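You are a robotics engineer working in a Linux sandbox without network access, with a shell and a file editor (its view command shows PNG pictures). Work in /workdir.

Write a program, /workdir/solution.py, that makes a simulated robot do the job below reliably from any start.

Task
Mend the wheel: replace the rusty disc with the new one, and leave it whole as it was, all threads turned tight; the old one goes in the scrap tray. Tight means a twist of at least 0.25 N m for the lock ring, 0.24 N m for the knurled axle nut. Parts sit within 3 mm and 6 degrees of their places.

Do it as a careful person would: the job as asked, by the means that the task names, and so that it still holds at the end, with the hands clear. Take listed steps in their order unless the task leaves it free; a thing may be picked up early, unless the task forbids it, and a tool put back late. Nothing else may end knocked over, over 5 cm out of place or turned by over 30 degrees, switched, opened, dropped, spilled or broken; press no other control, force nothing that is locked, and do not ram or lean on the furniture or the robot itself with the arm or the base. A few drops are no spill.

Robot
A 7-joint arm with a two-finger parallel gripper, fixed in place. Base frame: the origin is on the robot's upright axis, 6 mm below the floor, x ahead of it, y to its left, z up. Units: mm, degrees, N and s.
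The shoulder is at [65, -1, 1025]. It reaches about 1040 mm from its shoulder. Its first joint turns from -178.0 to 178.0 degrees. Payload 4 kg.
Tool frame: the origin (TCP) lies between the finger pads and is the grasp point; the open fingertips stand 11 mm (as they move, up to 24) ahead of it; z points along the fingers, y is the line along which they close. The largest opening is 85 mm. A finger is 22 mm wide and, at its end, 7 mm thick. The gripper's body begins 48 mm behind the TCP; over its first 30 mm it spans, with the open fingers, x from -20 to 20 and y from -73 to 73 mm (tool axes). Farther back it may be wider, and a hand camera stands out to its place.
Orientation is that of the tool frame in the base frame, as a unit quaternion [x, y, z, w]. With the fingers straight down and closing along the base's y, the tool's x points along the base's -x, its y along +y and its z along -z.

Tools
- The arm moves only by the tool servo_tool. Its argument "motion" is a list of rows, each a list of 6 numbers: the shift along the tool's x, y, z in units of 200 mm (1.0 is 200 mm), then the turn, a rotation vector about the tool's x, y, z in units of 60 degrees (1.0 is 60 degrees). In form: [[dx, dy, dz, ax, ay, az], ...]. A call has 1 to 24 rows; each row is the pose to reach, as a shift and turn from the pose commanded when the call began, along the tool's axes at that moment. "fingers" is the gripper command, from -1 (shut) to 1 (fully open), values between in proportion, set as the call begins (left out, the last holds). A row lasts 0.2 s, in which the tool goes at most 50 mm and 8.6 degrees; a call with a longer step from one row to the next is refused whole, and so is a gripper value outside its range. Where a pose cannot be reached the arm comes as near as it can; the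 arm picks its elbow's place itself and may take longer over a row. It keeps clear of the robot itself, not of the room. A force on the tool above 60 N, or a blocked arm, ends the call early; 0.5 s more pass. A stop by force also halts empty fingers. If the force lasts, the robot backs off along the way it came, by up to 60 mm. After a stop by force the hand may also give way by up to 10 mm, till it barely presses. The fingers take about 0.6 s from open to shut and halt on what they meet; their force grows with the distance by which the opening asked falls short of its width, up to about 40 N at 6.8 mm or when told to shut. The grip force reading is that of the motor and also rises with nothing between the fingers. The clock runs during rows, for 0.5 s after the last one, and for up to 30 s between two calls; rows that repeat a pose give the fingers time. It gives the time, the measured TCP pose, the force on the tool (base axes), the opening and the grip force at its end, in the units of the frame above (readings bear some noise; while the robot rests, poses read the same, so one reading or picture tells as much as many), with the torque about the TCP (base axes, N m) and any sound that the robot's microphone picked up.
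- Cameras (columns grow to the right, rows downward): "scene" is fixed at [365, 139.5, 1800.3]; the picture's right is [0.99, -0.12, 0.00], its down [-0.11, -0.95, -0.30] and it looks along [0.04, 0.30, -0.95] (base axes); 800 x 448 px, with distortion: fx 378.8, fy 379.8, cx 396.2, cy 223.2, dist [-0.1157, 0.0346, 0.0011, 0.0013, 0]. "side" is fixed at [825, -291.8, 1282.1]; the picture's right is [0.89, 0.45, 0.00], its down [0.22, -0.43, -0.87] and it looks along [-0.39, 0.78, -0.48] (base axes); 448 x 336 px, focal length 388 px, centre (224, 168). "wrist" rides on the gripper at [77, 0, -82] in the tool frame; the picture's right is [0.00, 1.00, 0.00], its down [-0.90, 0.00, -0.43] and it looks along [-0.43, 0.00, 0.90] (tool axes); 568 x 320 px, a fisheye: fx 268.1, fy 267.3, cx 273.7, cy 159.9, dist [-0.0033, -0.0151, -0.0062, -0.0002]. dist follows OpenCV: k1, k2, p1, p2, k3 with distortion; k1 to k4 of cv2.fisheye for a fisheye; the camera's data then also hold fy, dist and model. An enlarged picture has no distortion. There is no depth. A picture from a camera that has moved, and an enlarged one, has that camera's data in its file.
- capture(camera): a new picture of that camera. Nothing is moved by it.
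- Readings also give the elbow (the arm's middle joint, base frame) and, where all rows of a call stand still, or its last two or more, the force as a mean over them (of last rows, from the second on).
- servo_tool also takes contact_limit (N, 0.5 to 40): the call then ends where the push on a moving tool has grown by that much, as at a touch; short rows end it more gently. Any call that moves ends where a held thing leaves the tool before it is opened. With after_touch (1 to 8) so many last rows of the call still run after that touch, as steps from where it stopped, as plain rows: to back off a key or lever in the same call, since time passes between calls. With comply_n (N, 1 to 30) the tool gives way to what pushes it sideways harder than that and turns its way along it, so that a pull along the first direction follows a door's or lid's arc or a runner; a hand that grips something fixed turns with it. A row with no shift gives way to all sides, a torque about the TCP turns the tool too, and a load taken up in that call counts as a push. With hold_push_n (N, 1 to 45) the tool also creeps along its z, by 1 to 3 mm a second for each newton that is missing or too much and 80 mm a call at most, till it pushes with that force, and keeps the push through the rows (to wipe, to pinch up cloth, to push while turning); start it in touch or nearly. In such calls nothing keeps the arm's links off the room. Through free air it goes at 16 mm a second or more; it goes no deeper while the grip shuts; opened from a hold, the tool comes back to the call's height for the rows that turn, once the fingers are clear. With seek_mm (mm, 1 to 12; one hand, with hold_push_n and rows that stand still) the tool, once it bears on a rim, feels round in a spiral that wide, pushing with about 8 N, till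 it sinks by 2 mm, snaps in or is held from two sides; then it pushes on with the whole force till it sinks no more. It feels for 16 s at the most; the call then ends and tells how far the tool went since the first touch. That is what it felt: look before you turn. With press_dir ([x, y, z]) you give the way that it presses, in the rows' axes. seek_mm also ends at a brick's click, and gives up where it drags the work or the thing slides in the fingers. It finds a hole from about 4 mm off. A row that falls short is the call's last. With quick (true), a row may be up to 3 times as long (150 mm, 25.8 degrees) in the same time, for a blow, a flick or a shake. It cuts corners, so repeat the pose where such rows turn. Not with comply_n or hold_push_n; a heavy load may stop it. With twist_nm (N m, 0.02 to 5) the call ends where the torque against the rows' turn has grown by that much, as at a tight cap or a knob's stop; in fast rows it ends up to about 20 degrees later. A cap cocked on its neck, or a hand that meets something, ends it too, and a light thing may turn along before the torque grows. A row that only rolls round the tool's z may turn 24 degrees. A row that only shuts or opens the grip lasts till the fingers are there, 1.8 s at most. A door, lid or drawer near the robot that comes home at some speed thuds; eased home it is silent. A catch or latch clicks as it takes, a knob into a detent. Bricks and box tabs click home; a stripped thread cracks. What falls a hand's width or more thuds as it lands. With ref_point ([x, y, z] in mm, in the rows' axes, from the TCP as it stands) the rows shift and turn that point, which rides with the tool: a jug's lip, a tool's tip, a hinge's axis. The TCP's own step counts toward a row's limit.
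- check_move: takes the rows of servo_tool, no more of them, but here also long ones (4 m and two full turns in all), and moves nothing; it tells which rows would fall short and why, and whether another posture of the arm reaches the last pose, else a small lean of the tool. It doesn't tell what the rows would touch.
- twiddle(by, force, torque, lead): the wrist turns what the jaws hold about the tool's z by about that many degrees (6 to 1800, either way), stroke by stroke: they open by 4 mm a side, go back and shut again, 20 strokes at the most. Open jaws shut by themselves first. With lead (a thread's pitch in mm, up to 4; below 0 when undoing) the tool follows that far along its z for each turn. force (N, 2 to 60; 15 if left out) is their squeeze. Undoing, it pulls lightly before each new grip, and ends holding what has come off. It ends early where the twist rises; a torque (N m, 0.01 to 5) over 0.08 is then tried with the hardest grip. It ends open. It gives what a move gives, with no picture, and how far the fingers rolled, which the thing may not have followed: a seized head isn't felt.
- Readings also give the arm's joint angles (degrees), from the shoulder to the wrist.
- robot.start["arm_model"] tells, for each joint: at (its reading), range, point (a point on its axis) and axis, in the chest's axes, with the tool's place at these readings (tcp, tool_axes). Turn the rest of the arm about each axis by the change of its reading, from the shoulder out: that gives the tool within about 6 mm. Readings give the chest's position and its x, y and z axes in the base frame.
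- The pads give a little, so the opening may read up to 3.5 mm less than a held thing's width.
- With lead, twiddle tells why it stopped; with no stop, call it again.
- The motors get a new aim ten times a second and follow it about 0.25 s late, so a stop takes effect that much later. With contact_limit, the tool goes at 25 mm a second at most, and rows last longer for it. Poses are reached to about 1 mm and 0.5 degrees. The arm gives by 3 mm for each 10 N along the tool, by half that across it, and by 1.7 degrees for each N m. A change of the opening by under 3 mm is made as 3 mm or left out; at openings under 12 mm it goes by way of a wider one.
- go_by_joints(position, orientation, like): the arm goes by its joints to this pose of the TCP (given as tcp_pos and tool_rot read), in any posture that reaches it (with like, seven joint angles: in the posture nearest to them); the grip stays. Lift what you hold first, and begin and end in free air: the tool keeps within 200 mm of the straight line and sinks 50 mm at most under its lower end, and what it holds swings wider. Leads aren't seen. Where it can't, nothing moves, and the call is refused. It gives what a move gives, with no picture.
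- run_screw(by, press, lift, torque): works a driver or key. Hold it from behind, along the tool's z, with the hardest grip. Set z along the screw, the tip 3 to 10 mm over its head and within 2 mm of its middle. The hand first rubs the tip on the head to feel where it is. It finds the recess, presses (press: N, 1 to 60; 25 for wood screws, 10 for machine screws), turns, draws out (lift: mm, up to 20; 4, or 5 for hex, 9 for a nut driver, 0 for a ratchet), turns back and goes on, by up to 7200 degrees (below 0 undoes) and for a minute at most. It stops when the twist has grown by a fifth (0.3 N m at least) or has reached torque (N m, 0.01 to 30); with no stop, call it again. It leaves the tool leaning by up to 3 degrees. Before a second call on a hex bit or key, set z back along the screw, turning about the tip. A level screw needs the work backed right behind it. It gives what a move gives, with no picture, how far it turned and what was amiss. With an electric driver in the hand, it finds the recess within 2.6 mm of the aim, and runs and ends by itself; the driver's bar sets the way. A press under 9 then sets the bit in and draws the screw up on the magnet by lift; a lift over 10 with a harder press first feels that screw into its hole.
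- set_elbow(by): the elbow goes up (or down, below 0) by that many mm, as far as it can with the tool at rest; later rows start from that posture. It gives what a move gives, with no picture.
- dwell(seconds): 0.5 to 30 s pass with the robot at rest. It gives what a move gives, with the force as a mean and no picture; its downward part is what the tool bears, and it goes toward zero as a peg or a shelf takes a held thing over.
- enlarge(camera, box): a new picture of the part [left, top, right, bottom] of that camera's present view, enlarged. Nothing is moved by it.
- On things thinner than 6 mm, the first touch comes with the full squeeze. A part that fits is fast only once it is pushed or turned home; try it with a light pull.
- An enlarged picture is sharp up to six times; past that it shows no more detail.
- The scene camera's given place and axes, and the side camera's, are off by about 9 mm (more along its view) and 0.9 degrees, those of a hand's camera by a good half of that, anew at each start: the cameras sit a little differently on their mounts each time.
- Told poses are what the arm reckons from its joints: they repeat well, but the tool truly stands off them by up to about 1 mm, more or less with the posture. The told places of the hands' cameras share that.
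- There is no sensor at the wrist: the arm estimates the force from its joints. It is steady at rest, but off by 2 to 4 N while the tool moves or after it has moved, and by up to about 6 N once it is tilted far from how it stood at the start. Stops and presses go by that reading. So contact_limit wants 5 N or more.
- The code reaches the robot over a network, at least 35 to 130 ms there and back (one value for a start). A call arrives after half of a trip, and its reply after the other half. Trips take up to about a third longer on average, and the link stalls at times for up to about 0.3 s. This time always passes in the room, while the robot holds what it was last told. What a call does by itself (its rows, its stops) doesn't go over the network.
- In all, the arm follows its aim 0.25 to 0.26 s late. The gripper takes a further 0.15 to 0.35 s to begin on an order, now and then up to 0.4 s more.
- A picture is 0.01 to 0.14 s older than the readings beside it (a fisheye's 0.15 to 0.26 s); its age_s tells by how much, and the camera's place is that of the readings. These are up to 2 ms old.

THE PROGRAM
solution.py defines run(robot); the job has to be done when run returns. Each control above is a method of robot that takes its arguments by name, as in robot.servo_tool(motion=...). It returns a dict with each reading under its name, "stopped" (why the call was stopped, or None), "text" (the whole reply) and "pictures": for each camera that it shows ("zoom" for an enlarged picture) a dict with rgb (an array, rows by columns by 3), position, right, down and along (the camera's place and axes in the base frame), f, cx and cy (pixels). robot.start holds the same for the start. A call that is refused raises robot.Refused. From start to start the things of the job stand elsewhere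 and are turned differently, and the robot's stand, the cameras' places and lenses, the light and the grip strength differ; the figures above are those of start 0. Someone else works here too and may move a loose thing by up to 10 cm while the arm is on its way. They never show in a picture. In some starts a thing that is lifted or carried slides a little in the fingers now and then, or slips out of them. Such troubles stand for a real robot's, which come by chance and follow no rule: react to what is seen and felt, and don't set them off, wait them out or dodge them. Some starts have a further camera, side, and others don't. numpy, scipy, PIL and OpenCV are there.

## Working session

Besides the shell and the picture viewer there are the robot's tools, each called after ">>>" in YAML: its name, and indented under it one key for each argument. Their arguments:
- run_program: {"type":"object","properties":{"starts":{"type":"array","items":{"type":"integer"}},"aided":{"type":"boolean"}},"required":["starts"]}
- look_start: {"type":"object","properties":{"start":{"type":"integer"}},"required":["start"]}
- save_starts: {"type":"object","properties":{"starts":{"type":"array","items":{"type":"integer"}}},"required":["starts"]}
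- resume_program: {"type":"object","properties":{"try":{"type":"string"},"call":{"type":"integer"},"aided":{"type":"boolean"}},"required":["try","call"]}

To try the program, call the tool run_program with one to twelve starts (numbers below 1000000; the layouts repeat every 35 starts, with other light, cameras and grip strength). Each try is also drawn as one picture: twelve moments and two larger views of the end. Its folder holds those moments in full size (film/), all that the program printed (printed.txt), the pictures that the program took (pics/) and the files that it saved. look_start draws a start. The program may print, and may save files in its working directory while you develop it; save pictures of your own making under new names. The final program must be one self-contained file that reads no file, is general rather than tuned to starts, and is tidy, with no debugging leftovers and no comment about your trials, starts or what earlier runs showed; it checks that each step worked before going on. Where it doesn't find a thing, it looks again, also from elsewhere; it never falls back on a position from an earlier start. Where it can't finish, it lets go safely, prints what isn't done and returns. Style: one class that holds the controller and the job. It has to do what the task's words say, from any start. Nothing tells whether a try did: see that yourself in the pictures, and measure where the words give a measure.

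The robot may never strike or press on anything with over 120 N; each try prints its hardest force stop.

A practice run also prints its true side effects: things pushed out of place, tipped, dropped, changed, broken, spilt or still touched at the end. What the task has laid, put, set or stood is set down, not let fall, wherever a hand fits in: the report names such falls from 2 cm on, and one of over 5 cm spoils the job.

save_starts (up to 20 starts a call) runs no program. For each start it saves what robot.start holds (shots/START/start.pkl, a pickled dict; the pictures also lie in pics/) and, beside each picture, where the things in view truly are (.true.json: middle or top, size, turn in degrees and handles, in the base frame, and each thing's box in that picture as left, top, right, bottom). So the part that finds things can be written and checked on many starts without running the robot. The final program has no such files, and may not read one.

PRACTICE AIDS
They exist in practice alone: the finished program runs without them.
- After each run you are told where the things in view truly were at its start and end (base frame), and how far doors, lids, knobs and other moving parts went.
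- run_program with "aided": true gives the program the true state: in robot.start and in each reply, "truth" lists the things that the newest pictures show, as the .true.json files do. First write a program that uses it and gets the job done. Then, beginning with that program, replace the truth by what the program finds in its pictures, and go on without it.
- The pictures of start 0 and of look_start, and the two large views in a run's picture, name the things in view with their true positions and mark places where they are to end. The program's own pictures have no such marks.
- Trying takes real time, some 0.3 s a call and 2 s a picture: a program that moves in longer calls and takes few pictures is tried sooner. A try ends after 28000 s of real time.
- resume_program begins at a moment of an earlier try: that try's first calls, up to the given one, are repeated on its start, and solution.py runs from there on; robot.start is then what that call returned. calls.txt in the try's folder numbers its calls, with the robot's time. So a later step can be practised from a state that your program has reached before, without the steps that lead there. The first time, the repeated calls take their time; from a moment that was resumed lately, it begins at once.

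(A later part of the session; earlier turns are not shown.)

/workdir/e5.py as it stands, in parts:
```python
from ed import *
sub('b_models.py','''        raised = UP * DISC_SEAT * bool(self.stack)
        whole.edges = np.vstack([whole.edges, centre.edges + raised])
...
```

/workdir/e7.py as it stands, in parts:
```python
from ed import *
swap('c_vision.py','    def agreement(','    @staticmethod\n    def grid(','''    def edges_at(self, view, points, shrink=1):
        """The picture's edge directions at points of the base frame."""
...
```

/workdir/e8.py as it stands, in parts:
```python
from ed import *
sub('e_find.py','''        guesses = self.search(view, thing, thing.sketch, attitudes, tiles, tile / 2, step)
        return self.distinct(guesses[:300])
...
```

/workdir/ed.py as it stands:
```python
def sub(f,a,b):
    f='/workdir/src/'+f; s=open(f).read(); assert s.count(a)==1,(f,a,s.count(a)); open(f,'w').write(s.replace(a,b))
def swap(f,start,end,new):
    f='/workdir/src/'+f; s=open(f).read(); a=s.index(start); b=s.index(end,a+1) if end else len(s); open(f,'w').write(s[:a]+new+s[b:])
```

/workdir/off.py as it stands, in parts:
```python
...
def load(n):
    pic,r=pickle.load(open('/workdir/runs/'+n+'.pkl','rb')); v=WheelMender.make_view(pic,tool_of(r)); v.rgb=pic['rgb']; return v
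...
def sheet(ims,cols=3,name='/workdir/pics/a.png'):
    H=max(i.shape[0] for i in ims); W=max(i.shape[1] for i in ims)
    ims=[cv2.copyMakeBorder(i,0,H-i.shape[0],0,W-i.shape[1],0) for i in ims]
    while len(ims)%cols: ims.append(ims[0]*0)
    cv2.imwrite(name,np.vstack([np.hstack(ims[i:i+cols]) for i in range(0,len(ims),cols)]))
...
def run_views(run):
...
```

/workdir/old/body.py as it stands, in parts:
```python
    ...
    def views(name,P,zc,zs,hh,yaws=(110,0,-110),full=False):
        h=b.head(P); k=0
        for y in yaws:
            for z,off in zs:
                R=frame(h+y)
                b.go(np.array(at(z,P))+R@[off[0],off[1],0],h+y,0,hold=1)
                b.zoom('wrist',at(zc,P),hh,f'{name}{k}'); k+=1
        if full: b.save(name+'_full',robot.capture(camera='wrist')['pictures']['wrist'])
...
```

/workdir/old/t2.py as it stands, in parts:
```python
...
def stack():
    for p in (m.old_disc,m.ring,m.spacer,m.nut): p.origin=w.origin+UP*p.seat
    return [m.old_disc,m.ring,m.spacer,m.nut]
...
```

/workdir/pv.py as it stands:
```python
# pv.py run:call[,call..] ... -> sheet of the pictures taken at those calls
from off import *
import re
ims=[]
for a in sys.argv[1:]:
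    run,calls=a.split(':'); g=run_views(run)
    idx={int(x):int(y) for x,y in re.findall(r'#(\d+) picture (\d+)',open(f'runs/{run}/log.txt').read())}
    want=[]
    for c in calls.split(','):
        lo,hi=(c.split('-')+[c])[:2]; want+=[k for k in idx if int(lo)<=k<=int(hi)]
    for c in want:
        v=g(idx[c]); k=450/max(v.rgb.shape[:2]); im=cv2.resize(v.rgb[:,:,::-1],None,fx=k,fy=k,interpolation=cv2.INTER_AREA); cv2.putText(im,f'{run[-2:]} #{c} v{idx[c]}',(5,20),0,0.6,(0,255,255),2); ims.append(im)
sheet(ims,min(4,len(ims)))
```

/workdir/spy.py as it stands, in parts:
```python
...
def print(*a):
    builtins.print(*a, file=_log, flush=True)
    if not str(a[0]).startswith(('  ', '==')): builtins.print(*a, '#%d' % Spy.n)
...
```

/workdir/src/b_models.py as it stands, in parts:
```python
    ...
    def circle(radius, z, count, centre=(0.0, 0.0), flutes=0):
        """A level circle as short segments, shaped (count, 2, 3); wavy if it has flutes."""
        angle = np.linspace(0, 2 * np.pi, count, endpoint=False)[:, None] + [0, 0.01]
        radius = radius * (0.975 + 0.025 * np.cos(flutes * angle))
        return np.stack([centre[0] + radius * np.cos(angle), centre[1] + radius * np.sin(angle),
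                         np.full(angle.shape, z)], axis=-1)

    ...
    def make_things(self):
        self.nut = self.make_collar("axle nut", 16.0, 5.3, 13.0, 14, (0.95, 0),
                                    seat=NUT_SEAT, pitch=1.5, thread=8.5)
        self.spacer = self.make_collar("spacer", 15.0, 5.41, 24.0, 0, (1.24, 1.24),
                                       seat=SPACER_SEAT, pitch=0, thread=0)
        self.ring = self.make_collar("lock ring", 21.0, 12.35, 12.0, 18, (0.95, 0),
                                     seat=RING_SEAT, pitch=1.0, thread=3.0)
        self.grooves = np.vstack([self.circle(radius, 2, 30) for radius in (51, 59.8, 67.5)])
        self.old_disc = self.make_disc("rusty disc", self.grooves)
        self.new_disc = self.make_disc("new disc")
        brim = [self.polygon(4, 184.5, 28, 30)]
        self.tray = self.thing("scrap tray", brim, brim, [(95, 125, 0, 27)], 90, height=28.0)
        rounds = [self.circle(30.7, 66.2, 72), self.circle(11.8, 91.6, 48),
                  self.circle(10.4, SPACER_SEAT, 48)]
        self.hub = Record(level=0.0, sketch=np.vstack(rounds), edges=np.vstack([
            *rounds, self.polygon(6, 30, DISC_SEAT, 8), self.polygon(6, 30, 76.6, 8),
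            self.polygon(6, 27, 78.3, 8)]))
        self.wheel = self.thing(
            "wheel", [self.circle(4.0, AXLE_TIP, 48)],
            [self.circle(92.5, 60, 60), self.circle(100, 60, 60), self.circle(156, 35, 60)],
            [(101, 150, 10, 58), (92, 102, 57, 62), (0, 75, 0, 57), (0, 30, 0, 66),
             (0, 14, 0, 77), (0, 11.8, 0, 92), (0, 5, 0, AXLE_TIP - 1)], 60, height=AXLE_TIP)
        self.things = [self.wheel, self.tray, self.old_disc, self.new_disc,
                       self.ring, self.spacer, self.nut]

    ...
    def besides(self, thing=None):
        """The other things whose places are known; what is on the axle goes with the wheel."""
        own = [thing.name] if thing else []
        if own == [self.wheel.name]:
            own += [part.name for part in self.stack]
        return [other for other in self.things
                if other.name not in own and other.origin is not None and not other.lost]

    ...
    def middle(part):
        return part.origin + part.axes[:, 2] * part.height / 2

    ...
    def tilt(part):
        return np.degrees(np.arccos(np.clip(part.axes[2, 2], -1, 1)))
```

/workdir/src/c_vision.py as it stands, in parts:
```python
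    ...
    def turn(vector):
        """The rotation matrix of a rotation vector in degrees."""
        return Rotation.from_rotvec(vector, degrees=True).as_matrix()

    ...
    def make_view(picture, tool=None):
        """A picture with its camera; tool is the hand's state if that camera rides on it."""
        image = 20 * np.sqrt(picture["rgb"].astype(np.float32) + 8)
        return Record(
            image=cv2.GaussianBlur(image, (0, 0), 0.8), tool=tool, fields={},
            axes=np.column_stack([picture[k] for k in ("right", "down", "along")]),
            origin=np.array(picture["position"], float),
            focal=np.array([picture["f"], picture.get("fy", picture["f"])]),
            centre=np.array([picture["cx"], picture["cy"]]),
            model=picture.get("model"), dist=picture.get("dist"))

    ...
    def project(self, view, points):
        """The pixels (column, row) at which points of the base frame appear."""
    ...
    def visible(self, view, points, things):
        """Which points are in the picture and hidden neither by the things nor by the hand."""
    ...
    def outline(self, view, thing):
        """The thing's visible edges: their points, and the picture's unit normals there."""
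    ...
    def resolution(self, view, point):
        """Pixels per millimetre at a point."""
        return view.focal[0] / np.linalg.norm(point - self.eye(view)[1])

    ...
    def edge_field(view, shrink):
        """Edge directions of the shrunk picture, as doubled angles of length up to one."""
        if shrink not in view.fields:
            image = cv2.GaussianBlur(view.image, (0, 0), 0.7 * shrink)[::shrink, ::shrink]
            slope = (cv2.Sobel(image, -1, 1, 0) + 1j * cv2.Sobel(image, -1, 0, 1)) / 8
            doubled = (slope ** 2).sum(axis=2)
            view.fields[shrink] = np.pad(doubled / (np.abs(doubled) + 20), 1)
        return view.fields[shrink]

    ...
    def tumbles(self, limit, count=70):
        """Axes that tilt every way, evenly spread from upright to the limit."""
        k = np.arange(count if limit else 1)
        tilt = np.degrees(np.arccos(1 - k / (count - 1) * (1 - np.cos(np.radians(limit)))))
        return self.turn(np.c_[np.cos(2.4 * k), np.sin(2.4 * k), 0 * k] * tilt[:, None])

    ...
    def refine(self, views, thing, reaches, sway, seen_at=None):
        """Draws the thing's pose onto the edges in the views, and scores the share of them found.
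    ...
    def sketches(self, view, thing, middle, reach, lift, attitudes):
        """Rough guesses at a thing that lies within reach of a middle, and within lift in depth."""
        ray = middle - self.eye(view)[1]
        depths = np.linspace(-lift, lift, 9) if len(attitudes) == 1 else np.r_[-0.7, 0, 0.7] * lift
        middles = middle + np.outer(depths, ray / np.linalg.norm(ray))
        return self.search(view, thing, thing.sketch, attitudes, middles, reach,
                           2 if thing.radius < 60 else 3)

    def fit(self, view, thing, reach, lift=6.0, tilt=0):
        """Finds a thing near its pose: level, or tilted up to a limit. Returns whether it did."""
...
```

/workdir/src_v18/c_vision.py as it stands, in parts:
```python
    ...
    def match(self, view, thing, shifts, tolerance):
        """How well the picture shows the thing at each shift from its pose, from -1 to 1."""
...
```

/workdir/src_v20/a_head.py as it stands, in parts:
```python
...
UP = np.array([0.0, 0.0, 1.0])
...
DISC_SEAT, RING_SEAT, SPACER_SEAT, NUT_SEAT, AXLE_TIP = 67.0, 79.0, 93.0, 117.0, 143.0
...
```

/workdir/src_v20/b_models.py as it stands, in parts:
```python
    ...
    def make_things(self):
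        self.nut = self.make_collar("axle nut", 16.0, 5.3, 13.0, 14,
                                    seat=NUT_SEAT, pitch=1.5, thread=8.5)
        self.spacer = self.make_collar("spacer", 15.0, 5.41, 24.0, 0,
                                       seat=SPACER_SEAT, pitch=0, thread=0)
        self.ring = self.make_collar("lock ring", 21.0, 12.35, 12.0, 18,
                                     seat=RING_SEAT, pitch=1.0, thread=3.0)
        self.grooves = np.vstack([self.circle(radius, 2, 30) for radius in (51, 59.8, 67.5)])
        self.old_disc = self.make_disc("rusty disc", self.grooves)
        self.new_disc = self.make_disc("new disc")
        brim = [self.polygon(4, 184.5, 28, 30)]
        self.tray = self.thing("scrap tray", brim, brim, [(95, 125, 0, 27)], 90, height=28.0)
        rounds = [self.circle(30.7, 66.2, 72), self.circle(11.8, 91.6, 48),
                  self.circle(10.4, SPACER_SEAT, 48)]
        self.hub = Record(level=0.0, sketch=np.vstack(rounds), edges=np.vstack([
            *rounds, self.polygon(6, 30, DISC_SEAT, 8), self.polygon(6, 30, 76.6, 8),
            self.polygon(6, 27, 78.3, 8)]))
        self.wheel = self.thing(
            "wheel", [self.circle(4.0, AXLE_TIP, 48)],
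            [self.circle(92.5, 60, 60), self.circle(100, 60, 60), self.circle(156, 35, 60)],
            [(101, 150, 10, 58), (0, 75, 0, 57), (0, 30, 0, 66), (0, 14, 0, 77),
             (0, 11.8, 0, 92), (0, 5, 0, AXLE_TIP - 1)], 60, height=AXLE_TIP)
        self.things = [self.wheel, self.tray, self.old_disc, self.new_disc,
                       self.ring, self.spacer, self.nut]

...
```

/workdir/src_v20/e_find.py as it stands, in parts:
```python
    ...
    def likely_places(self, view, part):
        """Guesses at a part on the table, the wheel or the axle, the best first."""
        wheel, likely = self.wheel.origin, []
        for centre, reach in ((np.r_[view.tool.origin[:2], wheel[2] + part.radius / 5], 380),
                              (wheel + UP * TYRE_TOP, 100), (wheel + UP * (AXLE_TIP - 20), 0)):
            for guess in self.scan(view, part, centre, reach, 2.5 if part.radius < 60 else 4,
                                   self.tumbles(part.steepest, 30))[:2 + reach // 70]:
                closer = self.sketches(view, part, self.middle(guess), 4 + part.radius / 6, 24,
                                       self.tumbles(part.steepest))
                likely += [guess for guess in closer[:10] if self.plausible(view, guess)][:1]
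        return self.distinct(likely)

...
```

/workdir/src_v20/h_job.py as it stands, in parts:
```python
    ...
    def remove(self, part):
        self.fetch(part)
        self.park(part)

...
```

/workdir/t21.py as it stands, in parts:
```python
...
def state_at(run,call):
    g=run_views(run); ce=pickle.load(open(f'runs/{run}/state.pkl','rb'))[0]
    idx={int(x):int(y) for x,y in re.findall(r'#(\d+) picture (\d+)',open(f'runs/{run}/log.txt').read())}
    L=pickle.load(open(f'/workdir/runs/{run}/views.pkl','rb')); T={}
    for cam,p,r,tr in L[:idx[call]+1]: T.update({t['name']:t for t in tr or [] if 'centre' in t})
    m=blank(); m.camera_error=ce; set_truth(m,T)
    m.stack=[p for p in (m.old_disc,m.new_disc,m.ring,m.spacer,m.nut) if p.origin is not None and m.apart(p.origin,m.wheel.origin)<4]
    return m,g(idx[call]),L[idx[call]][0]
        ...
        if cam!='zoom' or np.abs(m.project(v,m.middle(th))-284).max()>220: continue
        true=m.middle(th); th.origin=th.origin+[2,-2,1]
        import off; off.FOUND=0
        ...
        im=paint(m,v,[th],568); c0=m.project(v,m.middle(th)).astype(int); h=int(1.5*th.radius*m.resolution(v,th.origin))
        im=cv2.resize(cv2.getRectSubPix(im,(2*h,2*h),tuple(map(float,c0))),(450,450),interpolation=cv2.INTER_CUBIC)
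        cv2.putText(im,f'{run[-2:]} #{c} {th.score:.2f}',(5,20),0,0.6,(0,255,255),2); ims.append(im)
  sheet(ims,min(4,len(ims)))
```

View /workdir/pics/a.png

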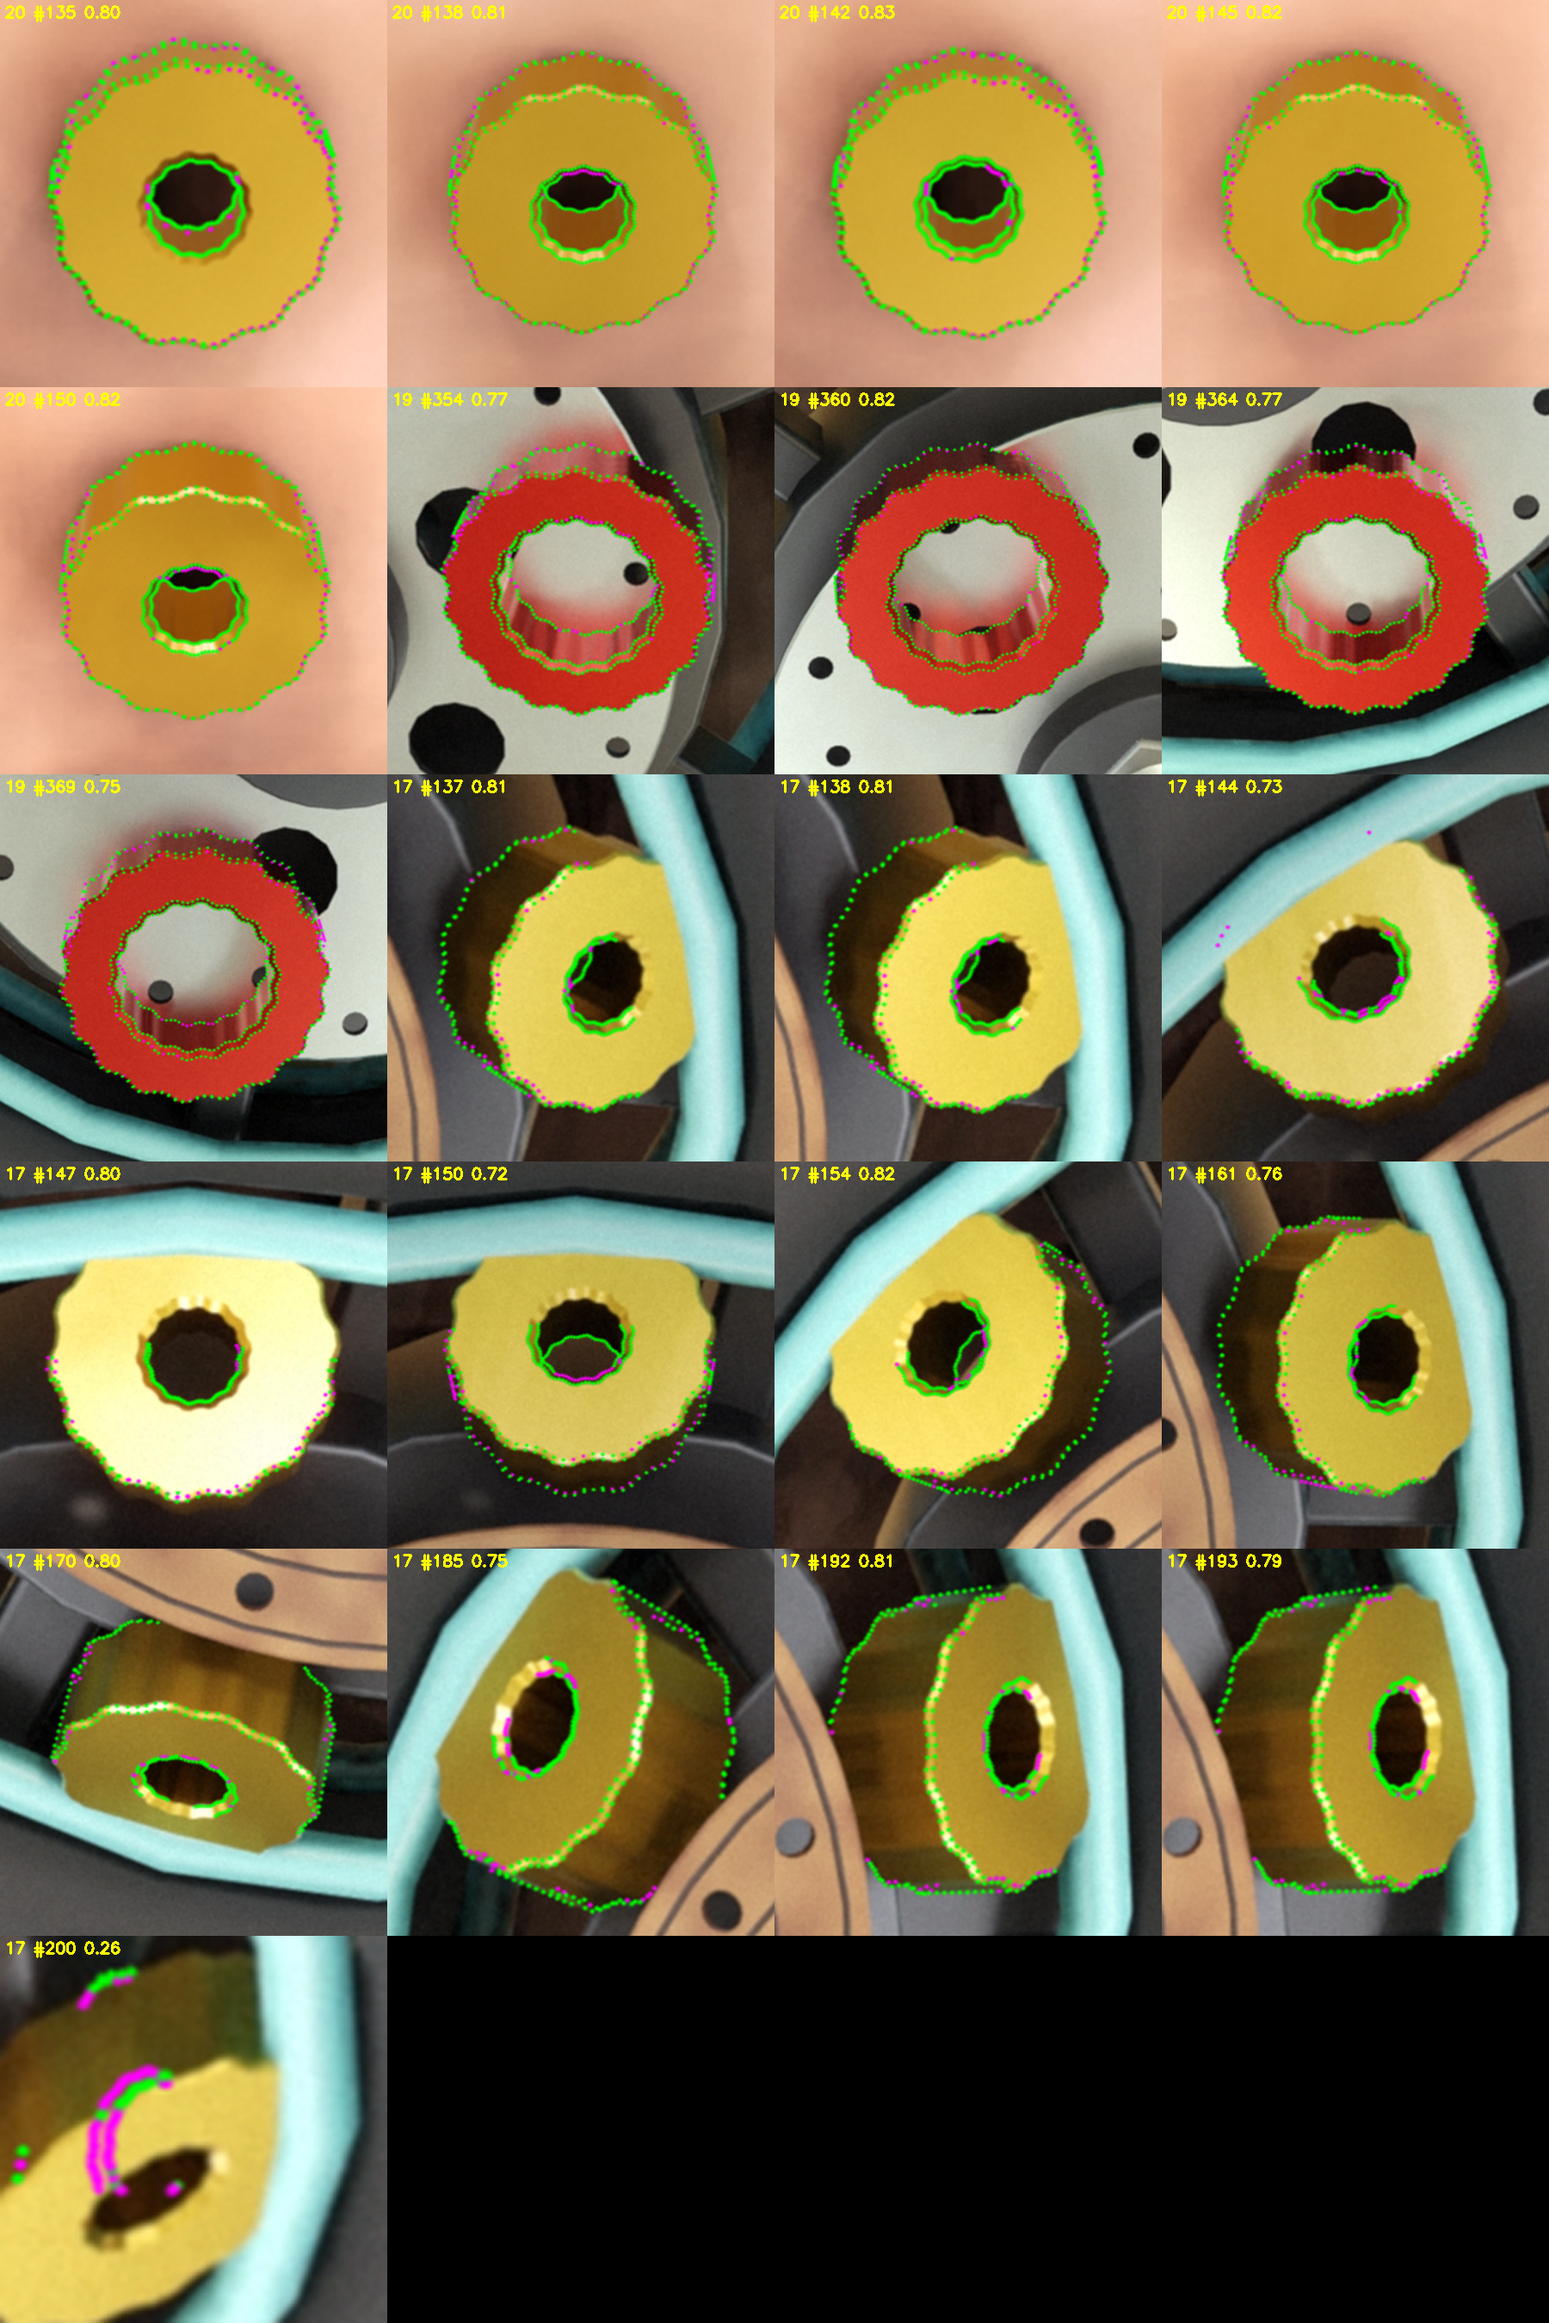

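```bash
cd /workdir && python3 - <<'E'
from ed import *
sub('b_models.py','''            [(101, 150, 10, 58), (92, 102, 57, 62), (0, 75, 0, 57), (0, 30, 0, 66),
             (0, 14, 0, 77), (0, 11.8, 0, 92), (0, 5, 0, AXLE_TIP - 1)], 60, height=AXLE_TIP)''','''            [(101, 150, 10, 58), (0, 75, 0, 57), (0, 30, 0, 66), (0, 14, 0, 77),
             (0, 11.8, 0, 92), (0, 5, 0, AXLE_TIP - 1)], 60, height=AXLE_TIP)''')
E
sed -i 's/(450,450)/(330,330)/; s/th.origin=th.origin+\[2,-2,1\]/th.origin=th.origin+[2,-2,1]; th.score=0/; s/sheet(ims,min(4,len(ims)))/sheet(ims[:8],min(4,len(ims)))/' t21.py
grep -n "truth axle spacer" runs/020_start16/log.txt | tail -5; python3 pv.py 020_start16:167,174,181,210,214,222 ; python3 - <<'E'
import re
L=open('/workdir/runs/020_start16/log.txt').read()
print([int(a) for a in re.findall(r'#(\d+) picture \d+ wrist',L)])
E
```

```text
189:    truth axle spacer [654.0, 197.0, 856.0] -80.0 0
191:    truth axle spacer [653.0, 196.0, 911.0] -80.0 0
194:    truth axle spacer [521.0, 333.0, 834.0] -115.0 0
196:    truth axle spacer [460.0, 400.0, 759.0] 103.0 90
198:    truth axle spacer [455.0, 422.0, 759.0] 103.0 90
[3, 8, 13, 17, 21, 32, 37, 41, 45, 80, 85, 168, 175, 183, 190, 197, 204, 211, 218, 225, 233, 240, 247, 255, 262, 270, 277, 284, 291, 298, 305, 312, 320, 327, 337, 344, 352, 360, 369, 376, 384, 394, 404, 411, 418, 425, 432, 439, 449, 456, 464]
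```

```bash
cd /workdir && python3 - <<'E'
from t21 import *
ims=[]
for c in (168,175,183,190,211,218,214,222):
    m,v,cam=state_at('020_start16',c); th=m.spacer
    c0=m.project(v,m.middle(th)); h=int((3 if cam!='zoom' else 1.8)*th.radius*m.resolution(v,th.origin))
    im=cv2.resize(cv2.getRectSubPix(v.rgb[:,:,::-1].copy(),(2*h,2*h),tuple(map(float,c0))),(330,330),interpolation=cv2.INTER_CUBIC)
    cv2.putText(im,f'#{c} {c0.round()}',(5,20),0,0.6,(0,255,255),2); ims.append(im)
sheet(ims,4)
E
```

```text
(no output)
```

View /workdir/pics/a.png

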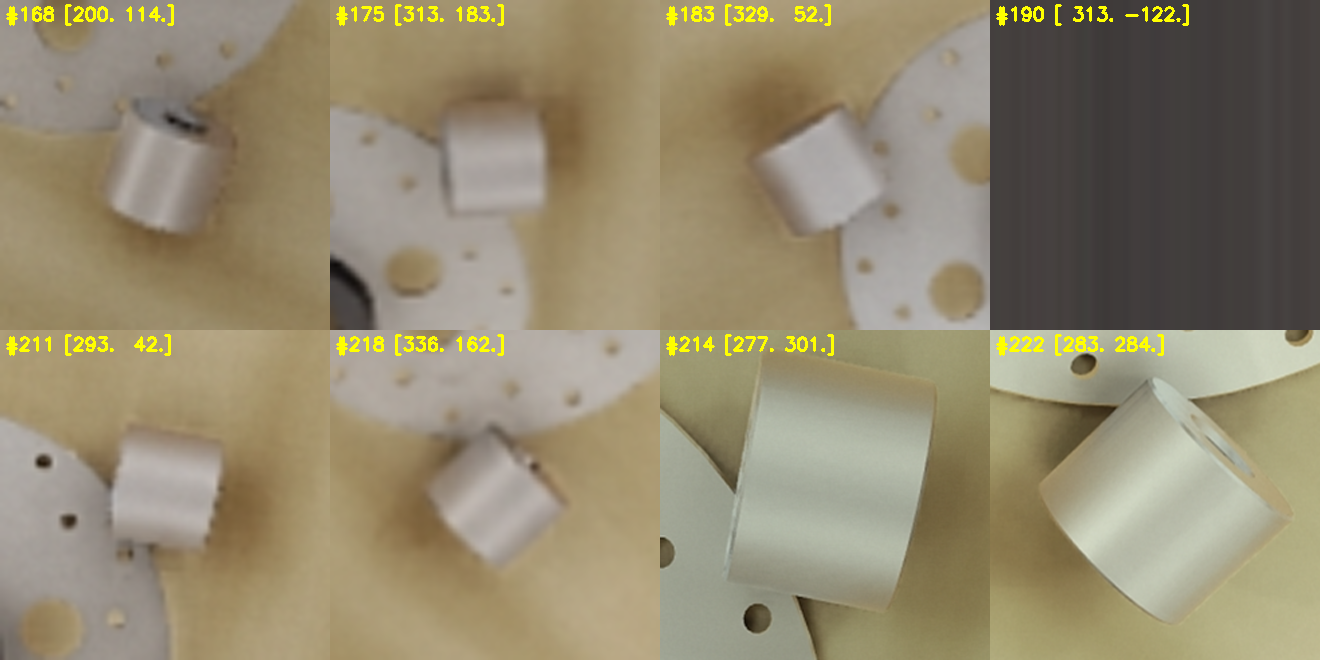

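```bash
cd /workdir && cat > t22.py <<'E'
# episodes: wide views taken while a part is searched -> rank of the true place
from t21 import *
import off, builtins
off.print=lambda *a:None
PN={'axle nut':'nut','spacer':'spacer','lock ring':'ring','rusty disc':'old_disc','new disc':'new_disc'}
def episodes(pattern):
    out=[]
    for f in sorted(glob.glob(f'runs/{pattern}/log.txt')):
        run=f.split('/')[1]; L=open(f).read().split('\n'); seen=set()
        for i,l in enumerate(L):
            if l.startswith('== likely'):
                c=int(re.match(r'  #(\d+) picture',[x for x in L[i-4:i] if 'picture' in x][-1]).group(1))
                nx=[x for x in L[i:i+6] if x.startswith('== fit')]
                if not nx: continue
                n=PN[re.match(r'== fit ([a-z ]+) ',nx[0]).group(1)]
                out.append((run,c,n))
    return out
if __name__=='__main__':
    keep=[]; seen=set()
    for pat in ('018*','019*','02*'):
        for run,c,n in episodes(pat):
            m,v,cam=state_at(run,c); th=getattr(m,n)
            key=(run,n,tuple((m.middle(th)/10).round()),tuple((v.origin/40).round()))
            if key in seen: continue
            seen.add(key)
            if th in m.stack: m.stack.remove(th)
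            pts=m.middle(th)+np.array([[0,0,8],[8,0,8],[-8,0,8],[0,8,8],[0,-8,8]])
            if m.visible(v,pts,m.besides(th)).sum()<4 or m.resolution(v,th.origin)<0.6: continue
            keep.append((run,c,n))
    pickle.dump(keep,open('ep.pkl','wb')); print(len(keep))
    from collections import Counter; print(Counter((r,n) for r,c,n in keep))
E
python3 t22.py
cat > t23.py <<'E'
from t22 import *
from multiprocessing import Pool
cv2.setNumThreads(1)
def one(e):
    run,c,n=e; m,v,cam=state_at(run,c); th=getattr(m,n); true=m.middle(th); th.lost=True
    if th in m.stack: m.stack.remove(th)
    t=time.process_time(); L=m.likely_places(v,th); t=time.process_time()-t
    d=[np.linalg.norm(m.project(v,m.middle(g))-m.project(v,true))/m.resolution(v,true) for g in L]
    r=[k for k,x in enumerate(d) if x<8 and np.linalg.norm(m.middle(L[k])-true)<35]
    return e,th.true_tilt,(r[0] if r else -1),(round(float(L[r[0]].score),2) if r else 0),round(float(max([g.score for g,x in zip(L,d) if x>=8],default=0)),2),t
E=[e for e in pickle.load(open('ep.pkl','rb')) if len(sys.argv)<2 or e[2] in sys.argv[1]]
with Pool(2) as p: R=p.map(one,E)
from itertools import groupby
for k,g in groupby(R,key=lambda r:(r[0][0],r[0][2],r[1])):
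    print(*k,' '.join(f'{r[0][1]}:{r[2]}({r[3]}/{r[4]})'.replace('0.','.') for r in g))
print('top1',np.mean([r[2]==0 for r in R]),'top4',np.mean([0<=r[2]<4 for r in R]),'time',np.mean([r[5] for r in R]))
E
export OMP_NUM_THREADS=1; timeout 570 python3 t23.py spacer
```

```text
89
Counter({('019_start4', 'old_disc'): 9, ('020_start16', 'spacer'): 9, ('020_start17', 'nut'): 9, ('020_start14', 'old_disc'): 8, ('020_start15', 'spacer'): 7, ('020_start19', 'ring'): 5, ('020_start21', 'nut'): 4, ('020_start22', 'nut'): 4, ('019_start10', 'old_disc'): 3, ('020_start20', 'nut'): 3, ('019_start10', 'new_disc'): 2, ('020_start15', 'new_disc'): 2, ('020_start15', 'ring'): 2, ('019_start0', 'new_disc'): 1, ('019_start10', 'ring'): 1, ('019_start10', 'nut'): 1, ('019_start11', 'new_disc'): 1, ('019_start11', 'spacer'): 1, ('019_start12', 'new_disc'): 1, ('019_start12', 'spacer'): 1, ('019_start4', 'new_disc'): 1, ('020_start14', 'new_disc'): 1, ('020_start14', 'nut'): 1, ('020_start14', 'spacer'): 1, ('020_start14', 'ring'): 1, ('020_start15', 'nut'): 1, ('020_start16', 'new_disc'): 1, ('020_start17', 'new_disc'): 1, ('020_start19', 'new_disc'): 1, ('020_start19', 'nut'): 1, ('020_start20', 'new_disc'): 1, ('020_start21', 'new_disc'): 1, ('020_start22', 'new_disc'): 1, ('020_start22', 'old_disc'): 1, ('020_start22', 'ring'): 1})
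019_start11 spacer 0 352:0(.92/.44)
019_start12 spacer 0 330:0(.79/.61)
020_start14 spacer 90 174:1(.61/.63)
020_start15 spacer 90 224:2(.61/.63) 231:3(.51/.62) 239:2(.55/.65) 528:4(.59/.73) 535:1(.57/.74) 543:0(.67/.61) 586:-1(0/.75)
020_start16 spacer 90 168:5(.49/.8) 175:-1(0/.76) 183:-1(0/.75) 197:5(.43/.8) 211:2(.5/.55) 218:2(.51/.79) 225:-1(0/.71) 369:-1(0/.84) 376:-1(0/.77)
top1 0.15789473684210525 top4 0.5263157894736842 time 17.466391494842103
```

```bash
cd /workdir && python3 - <<'E'
from ed import *
sub('c_vision.py','''            image=cv2.GaussianBlur(image, (0, 0), 0.8), tool=tool, fields={},
''','''            image=cv2.GaussianBlur(image, (0, 0), 0.8), tool=tool,
            fields={}, unexplained=np.ones(image.shape[:2], np.uint8),
''')
sub('c_vision.py','''(slope ** 2).sum(axis=2)
''','''(slope ** 2).sum(axis=2) * view.unexplained[::shrink, ::shrink]
''')
sub('e_find.py','''        wheel, likely = self.wheel.origin, []
''','''        wheel, likely = self.wheel.origin, []
        for other in map(copy, self.besides(part)):
            other.edges = np.vstack([other.edges, other.sketch])
            for pixel in self.project(view, self.outline(view, other)[0]).round().astype(int):
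                cv2.circle(view.unexplained, pixel.tolist(), 2, 0, cv2.FILLED)
''')
E
export OMP_NUM_THREADS=1; timeout 570 python3 t23.py spacer
```

```text
019_start11 spacer 0 352:0(.92/.43)
019_start12 spacer 0 330:0(.79/.36)
020_start14 spacer 90 174:0(.61/.48)
020_start15 spacer 90 224:0(.61/.42) 231:0(.51/.37) 239:1(.55/.65) 528:0(.59/.46) 535:0(.53/.53) 543:0(.65/.47) 586:-1(0/.39)
020_start16 spacer 90 168:2(.48/.49) 175:1(.46/.68) 183:2(.46/.57) 197:-1(0/.48) 211:2(.48/.55) 218:0(.58/.43) 225:0(.56/.55) 369:-1(0/.55) 376:-1(0/.58)
top1 0.5263157894736842 top4 0.7894736842105263 time 17.788937688210527
```

```bash
cd /workdir && cat > t24.py <<'E'
# zoom views of tilted parts: free fit from a perturbed truth
from t22 import *
from multiprocessing import Pool
import os
cv2.setNumThreads(1)
if not os.path.exists('zt.pkl'):
    keep=[]; seen=set()
    for f in sorted(glob.glob('runs/019*')+glob.glob('runs/02*')):
        run=f.split('/')[1]
        if not os.path.exists(f+'/state.pkl'): continue
        g=run_views(run); ce=pickle.load(open(f'runs/{run}/state.pkl','rb'))[0]
        idx={int(y):int(x) for x,y in re.findall(r'#(\d+) picture (\d+)',open(f'runs/{run}/log.txt').read())}
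        T={}
        for k,(cam,p,r,tr) in enumerate(pickle.load(open(f'runs/{run}/views.pkl','rb'))):
            T.update({t['name']:t for t in tr or [] if 'centre' in t})
            if cam!='zoom': continue
            for name,n in NAMES.items():
                if name in T and T[name]['tilt']>8:
                    q=np.array(T[name]['centre'])-p['position']; z=q@p['along']; px=np.array([q@p['right'],q@p['down']])/z*p['f']+[p['cx'],p['cy']]
                    key=(run,n,tuple((np.array(T[name]['centre'])/10).round()),tuple((np.array(p['position'])/20).round()))
                    if z>0 and np.abs(px-284).max()<110 and key not in seen: seen.add(key); keep.append((run,idx[k],n))
    pickle.dump(keep,open('zt.pkl','wb'))
def one(e):
    run,c,n=e; m,v,cam=state_at(run,c); th=getattr(m,n); true=m.middle(th); th.origin=th.origin+[3,-3,2]; th.score=0
    if th in m.stack: m.stack.remove(th)
    off.FOUND=0; t=time.process_time(); m.fit(v,th,12,10,th.steepest); t=time.process_time()-t
    dt=abs(m.tilt(th)-th.true_tilt)
    if n=='spacer': dt=min(dt,abs(180-m.tilt(th)-th.true_tilt))
    return e,th.true_tilt,th.score,np.linalg.norm(m.middle(th)-true),dt,t
if __name__=='__main__':
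    E=[e for e in pickle.load(open('zt.pkl','rb')) if len(sys.argv)<2 or e[2] in sys.argv[1]]
    with Pool(2) as p: R=p.map(one,E)
    from itertools import groupby
    for k,g in groupby(R,key=lambda r:(r[0][0],r[0][2],round(r[1]/10)*10)):
        print(*k,' '.join(f'{r[0][1]}:{r[2]:.2f}'.replace('0.','.')+(f'!{r[3]:.0f}/{r[4]:.0f}' if r[3]>4 or r[4]>5 else '') for r in g))
    ok=np.array([r[3]<5 and r[4]<6 for r in R]); s=np.array([r[2] for r in R]); print(len(R),'right',ok.mean(),'right&found',(ok&(s>0.6)).mean(),'wrong&found',(~ok&(s>0.6)).mean(),'time',np.mean([r[5] for r in R]))
E
export OMP_NUM_THREADS=1; timeout 570 python3 t24.py
```

```text
019_start0 old_disc 10 227:.97 242:.74
019_start10 old_disc 30 235:.82 239:.88 244:.88 255:.95 259:.88 264:.88
019_start4 old_disc 20 230:.93 270:.93 311:.88 316:.89
020_start14 spacer 90 176:.68 179:.93 184:.93
020_start14 old_disc 70 297:.16!5/38 311:.29!3/16 318:.22!3/54
020_start15 nut 140 122:.85 126:.86 131:.86 141:.82!1/106 146:.00!5/143 182:.83!1/106 187:.79!1/106
020_start15 nut 180 200:.85!0/180
020_start15 spacer 90 228:.43!7/4 234:.53!3/7 242:.72 245:.86 250:.91
020_start15 spacer 180 263:.83
020_start15 ring 120 309:.87 312:.81 317:.84
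020_start15 ring 180 330:.81 414:.82 419:.86 427:.89
020_start15 spacer 180 506:.81 509:.73 514:.80
020_start15 nut 180 529:.82
020_start15 spacer 90 537:.72 544:.90 547:.91 552:.91 562:.57!3/6
020_start15 nut 180 580:.83 587:.83!1/180 595:.90
020_start16 spacer 90 214:.40!7/6 222:.51!3/11 244:.00!5/90 338:.00!5/90
020_start17 nut 140 137:.76 144:.66!1/121 147:.71!2/114 150:.56!2/125 154:.78 161:.72 170:.72 185:.72 192:.74 200:.78!10/45 214:.49!3/128 313:.74!1/102 377:.77
020_start19 nut 20 126:.79 129:.90 134:.93
020_start19 ring 180 226:.85 230:.80 235:.81 271:.28!21/134 274:.30!17/146 279:.28!15/111 344:.86 354:.77 360:.82 364:.77 369:.74 375:.78 378:.76
020_start20 nut 180 135:.80!2/179 138:.81 142:.83 150:.82 162:.82 166:.82 170:.81 173:.81 178:.82 218:.80
020_start21 nut 140 131:.84 137:.80 140:.78 145:.81!0/104 156:.83 167:.80 170:.85 189:.75 233:.81
020_start22 nut 180 491:.74 494:.70 497:.80 502:.79 515:.71!1/174 518:.79 521:.79 526:.56!0/100 534:.85 543:.83!1/180 547:.74!1/180 579:.75 604:.83!1/180
116 right 0.7241379310344828 right&found 0.7241379310344828 wrong&found 0.12931034482758622 time 0.779649692905172
```

```bash
cd /workdir && python3 t21.py spacer:020_start15:228,234,562 spacer:020_start16:214,222 nut:020_start22:526 nut:020_start17:214 ring:020_start19:274 | grep "^=="
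```

```text
== fit spacer 0.56 [353.07 459.71 756.31] 94.8 210
== fit spacer 0.53 [353.15 461.87 763.13] 92.4 210
== fit spacer 0.57 [444.23 356.98 803.02] 85.6 210
== fit spacer 0.4 [455.91 415.75 762.54] 83.4 210
== fit spacer 0.51 [453.36 419.78 758.74] 79.3 210
== fit axle nut 0.41 [368.07 396.   819.45] 37.5 210
== fit axle nut 0.72 [584.2  327.31 804.33] 141.3 210
== fit lock ring 0.29 [580.84 317.52 803.06] 33.6 210
```

View /workdir/pics/a.png

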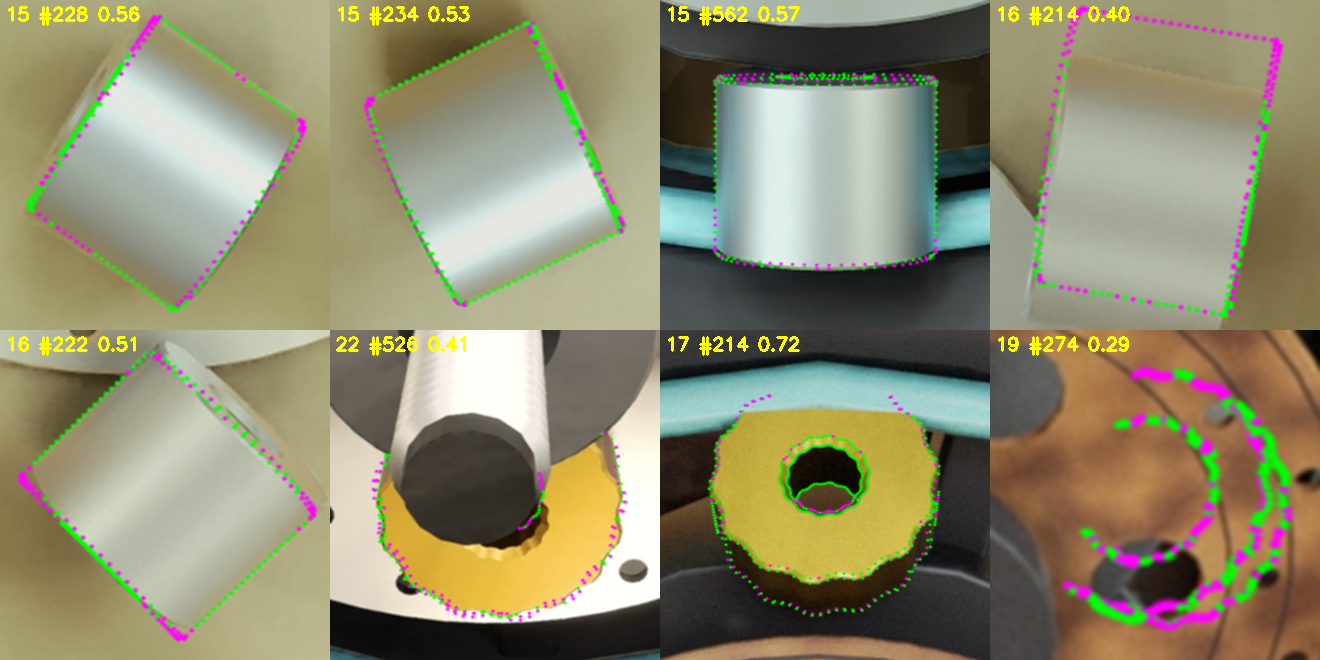

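```bash
cd /workdir && grep -n "def fit" -A28 src/c_vision.py | tail -32 >/dev/null; python3 - <<'E'
from t22 import *
off.FOUND=0
for run,c in [('020_start15',228),('020_start15',234),('020_start15',562),('020_start16',214),('020_start16',222),('020_start14',176)]:
    m,v,cam=state_at(run,c); th=m.spacer; true=m.middle(th); m.stack=[p for p in m.stack if p is not th]
    # brute force: level axis, true middle
    res=[]
    for b in range(0,180,3):
        g=copy(th); g.axes=m.turn(UP*b)@m.turn([0,90,0]); g.origin=true-g.axes[:,2]*12
        m.refine([v],g,(1.2,0.8,0.5,0.3,0.2),1); res.append((round(float(g.score),2),b,round(m.tilt(g)),(m.middle(g)-true).round(1)))
    res.sort(key=lambda r:-r[0]); print(run,c,res[0],res[3][:2])
    ax=m.turn(UP*res[0][1])[:,0]
    G=m.sketches(v,th,true+[3,-3,2],12,10,m.tumbles(90))
    for g in G[:8]:
        a=np.degrees(np.arccos(abs(g.axes[:,2]@ax))); e=np.linalg.norm(m.middle(g)-true); s=g.score
        m.refine([v],g,(3,2,2,1,1),5)
        print('   %.2f %2.0fdeg %2.0fmm -> %.2f %2.0fdeg %2.0fmm'%(s,a,e,g.score,np.degrees(np.arccos(abs(g.axes[:,2]@ax))),np.linalg.norm(m.middle(g)-true)),end=';' )
    print()
E
```

```text
020_start15 228 (0.48, 105, 90, array([-0.4, -0.2,  1.9])) (0.48, 114)
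   0.56 10deg  4mm -> 0.39 10deg  8mm;   0.55 10deg  5mm -> 0.39 10deg  8mm;   0.55 10deg 10mm -> 0.50  9deg  8mm;   0.52 78deg  9mm -> 0.32 78deg 40mm;   0.50 88deg  5mm -> 0.28 85deg 37mm;   0.50 88deg  9mm -> 0.24 85deg 34mm;   0.49 78deg  6mm -> 0.35 77deg 41mm;   0.49 78deg  2mm -> 0.35 78deg 40mm;
020_start15 234 (0.58, 120, 90, array([-1. ,  0.3,  2. ])) (0.57, 114)
   0.50 81deg  8mm -> 0.16 85deg 12mm;   0.50 81deg  9mm -> 0.17 85deg  9mm;   0.49 81deg 12mm -> 0.19 81deg  8mm;   0.48  8deg 10mm -> 0.65 11deg  3mm;   0.48 84deg 11mm -> 0.17 82deg  5mm;   0.47 84deg  6mm -> 0.24 83deg 47mm;   0.47  8deg  4mm -> 0.64 11deg  3mm;   0.46  8deg  6mm -> 0.52 11deg  4mm;
020_start15 562 (0.73, 159, 90, array([ 0.6, -0.2,  1.9])) (0.52, 153)
   0.60 88deg 10mm -> 0.47 89deg 28mm;   0.60  7deg  5mm -> 0.57  6deg  2mm;   0.54  7deg  2mm -> 0.57  6deg  2mm;   0.53  7deg  5mm -> 0.64  2deg  1mm;   0.51 84deg 10mm -> 0.19 88deg 23mm;   0.51 82deg  9mm -> 0.24 87deg 32mm;   0.50 19deg  4mm -> 0.50 12deg  4mm;   0.50 19deg  6mm -> 0.53 12deg  4mm;
020_start16 214 (0.55, 6, 91, array([ 0.7, -1.3,  1.2])) (0.54, 3)
   0.45 10deg  7mm -> 0.44  9deg  6mm;   0.43 73deg  5mm -> 0.23 83deg  2mm;   0.41 10deg  5mm -> 0.46  9deg  5mm;   0.40 83deg  4mm -> 0.21 85deg  2mm;   0.39 73deg 10mm -> 0.24 83deg  2mm;   0.38 83deg  6mm -> 0.20 85deg  2mm;   0.38 73deg  2mm -> 0.25 83deg  2mm;   0.37 83deg 10mm -> 0.21 85deg  8mm;
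020_start16 222 (0.6, 12, 90, array([ 0.7, -1.7, -0.2])) (0.38, 9)
   0.53 11deg  6mm -> 0.49 12deg  3mm;   0.50 11deg  4mm -> 0.34 12deg  3mm;   0.49 11deg 10mm -> 0.32 12deg  4mm;   0.47 82deg  4mm -> 0.41 81deg 24mm;   0.43 87deg  9mm -> 0.23 88deg 24mm;   0.43 76deg  6mm -> 0.22 80deg 22mm;   0.42 89deg  6mm -> 0.25 87deg 20mm;   0.42 82deg  4mm -> 0.40 81deg 24mm;
020_start14 176 (0.74, 84, 90, array([ 0.1, -0.6,  2.1])) (0.69, 105)
   0.58 87deg 10mm -> 0.42 88deg  6mm;   0.58 90deg  4mm -> 0.32 89deg  4mm;   0.57 87deg  5mm -> 0.42 88deg  6mm;   0.57 87deg  4mm -> 0.43 88deg  6mm;   0.56 84deg  2mm -> 0.34 79deg  6mm;   0.56 21deg  5mm -> 0.79 15deg  1mm;   0.56 86deg  8mm -> 0.17 78deg  8mm;   0.56 84deg  5mm -> 0.35 79deg  6mm;
```

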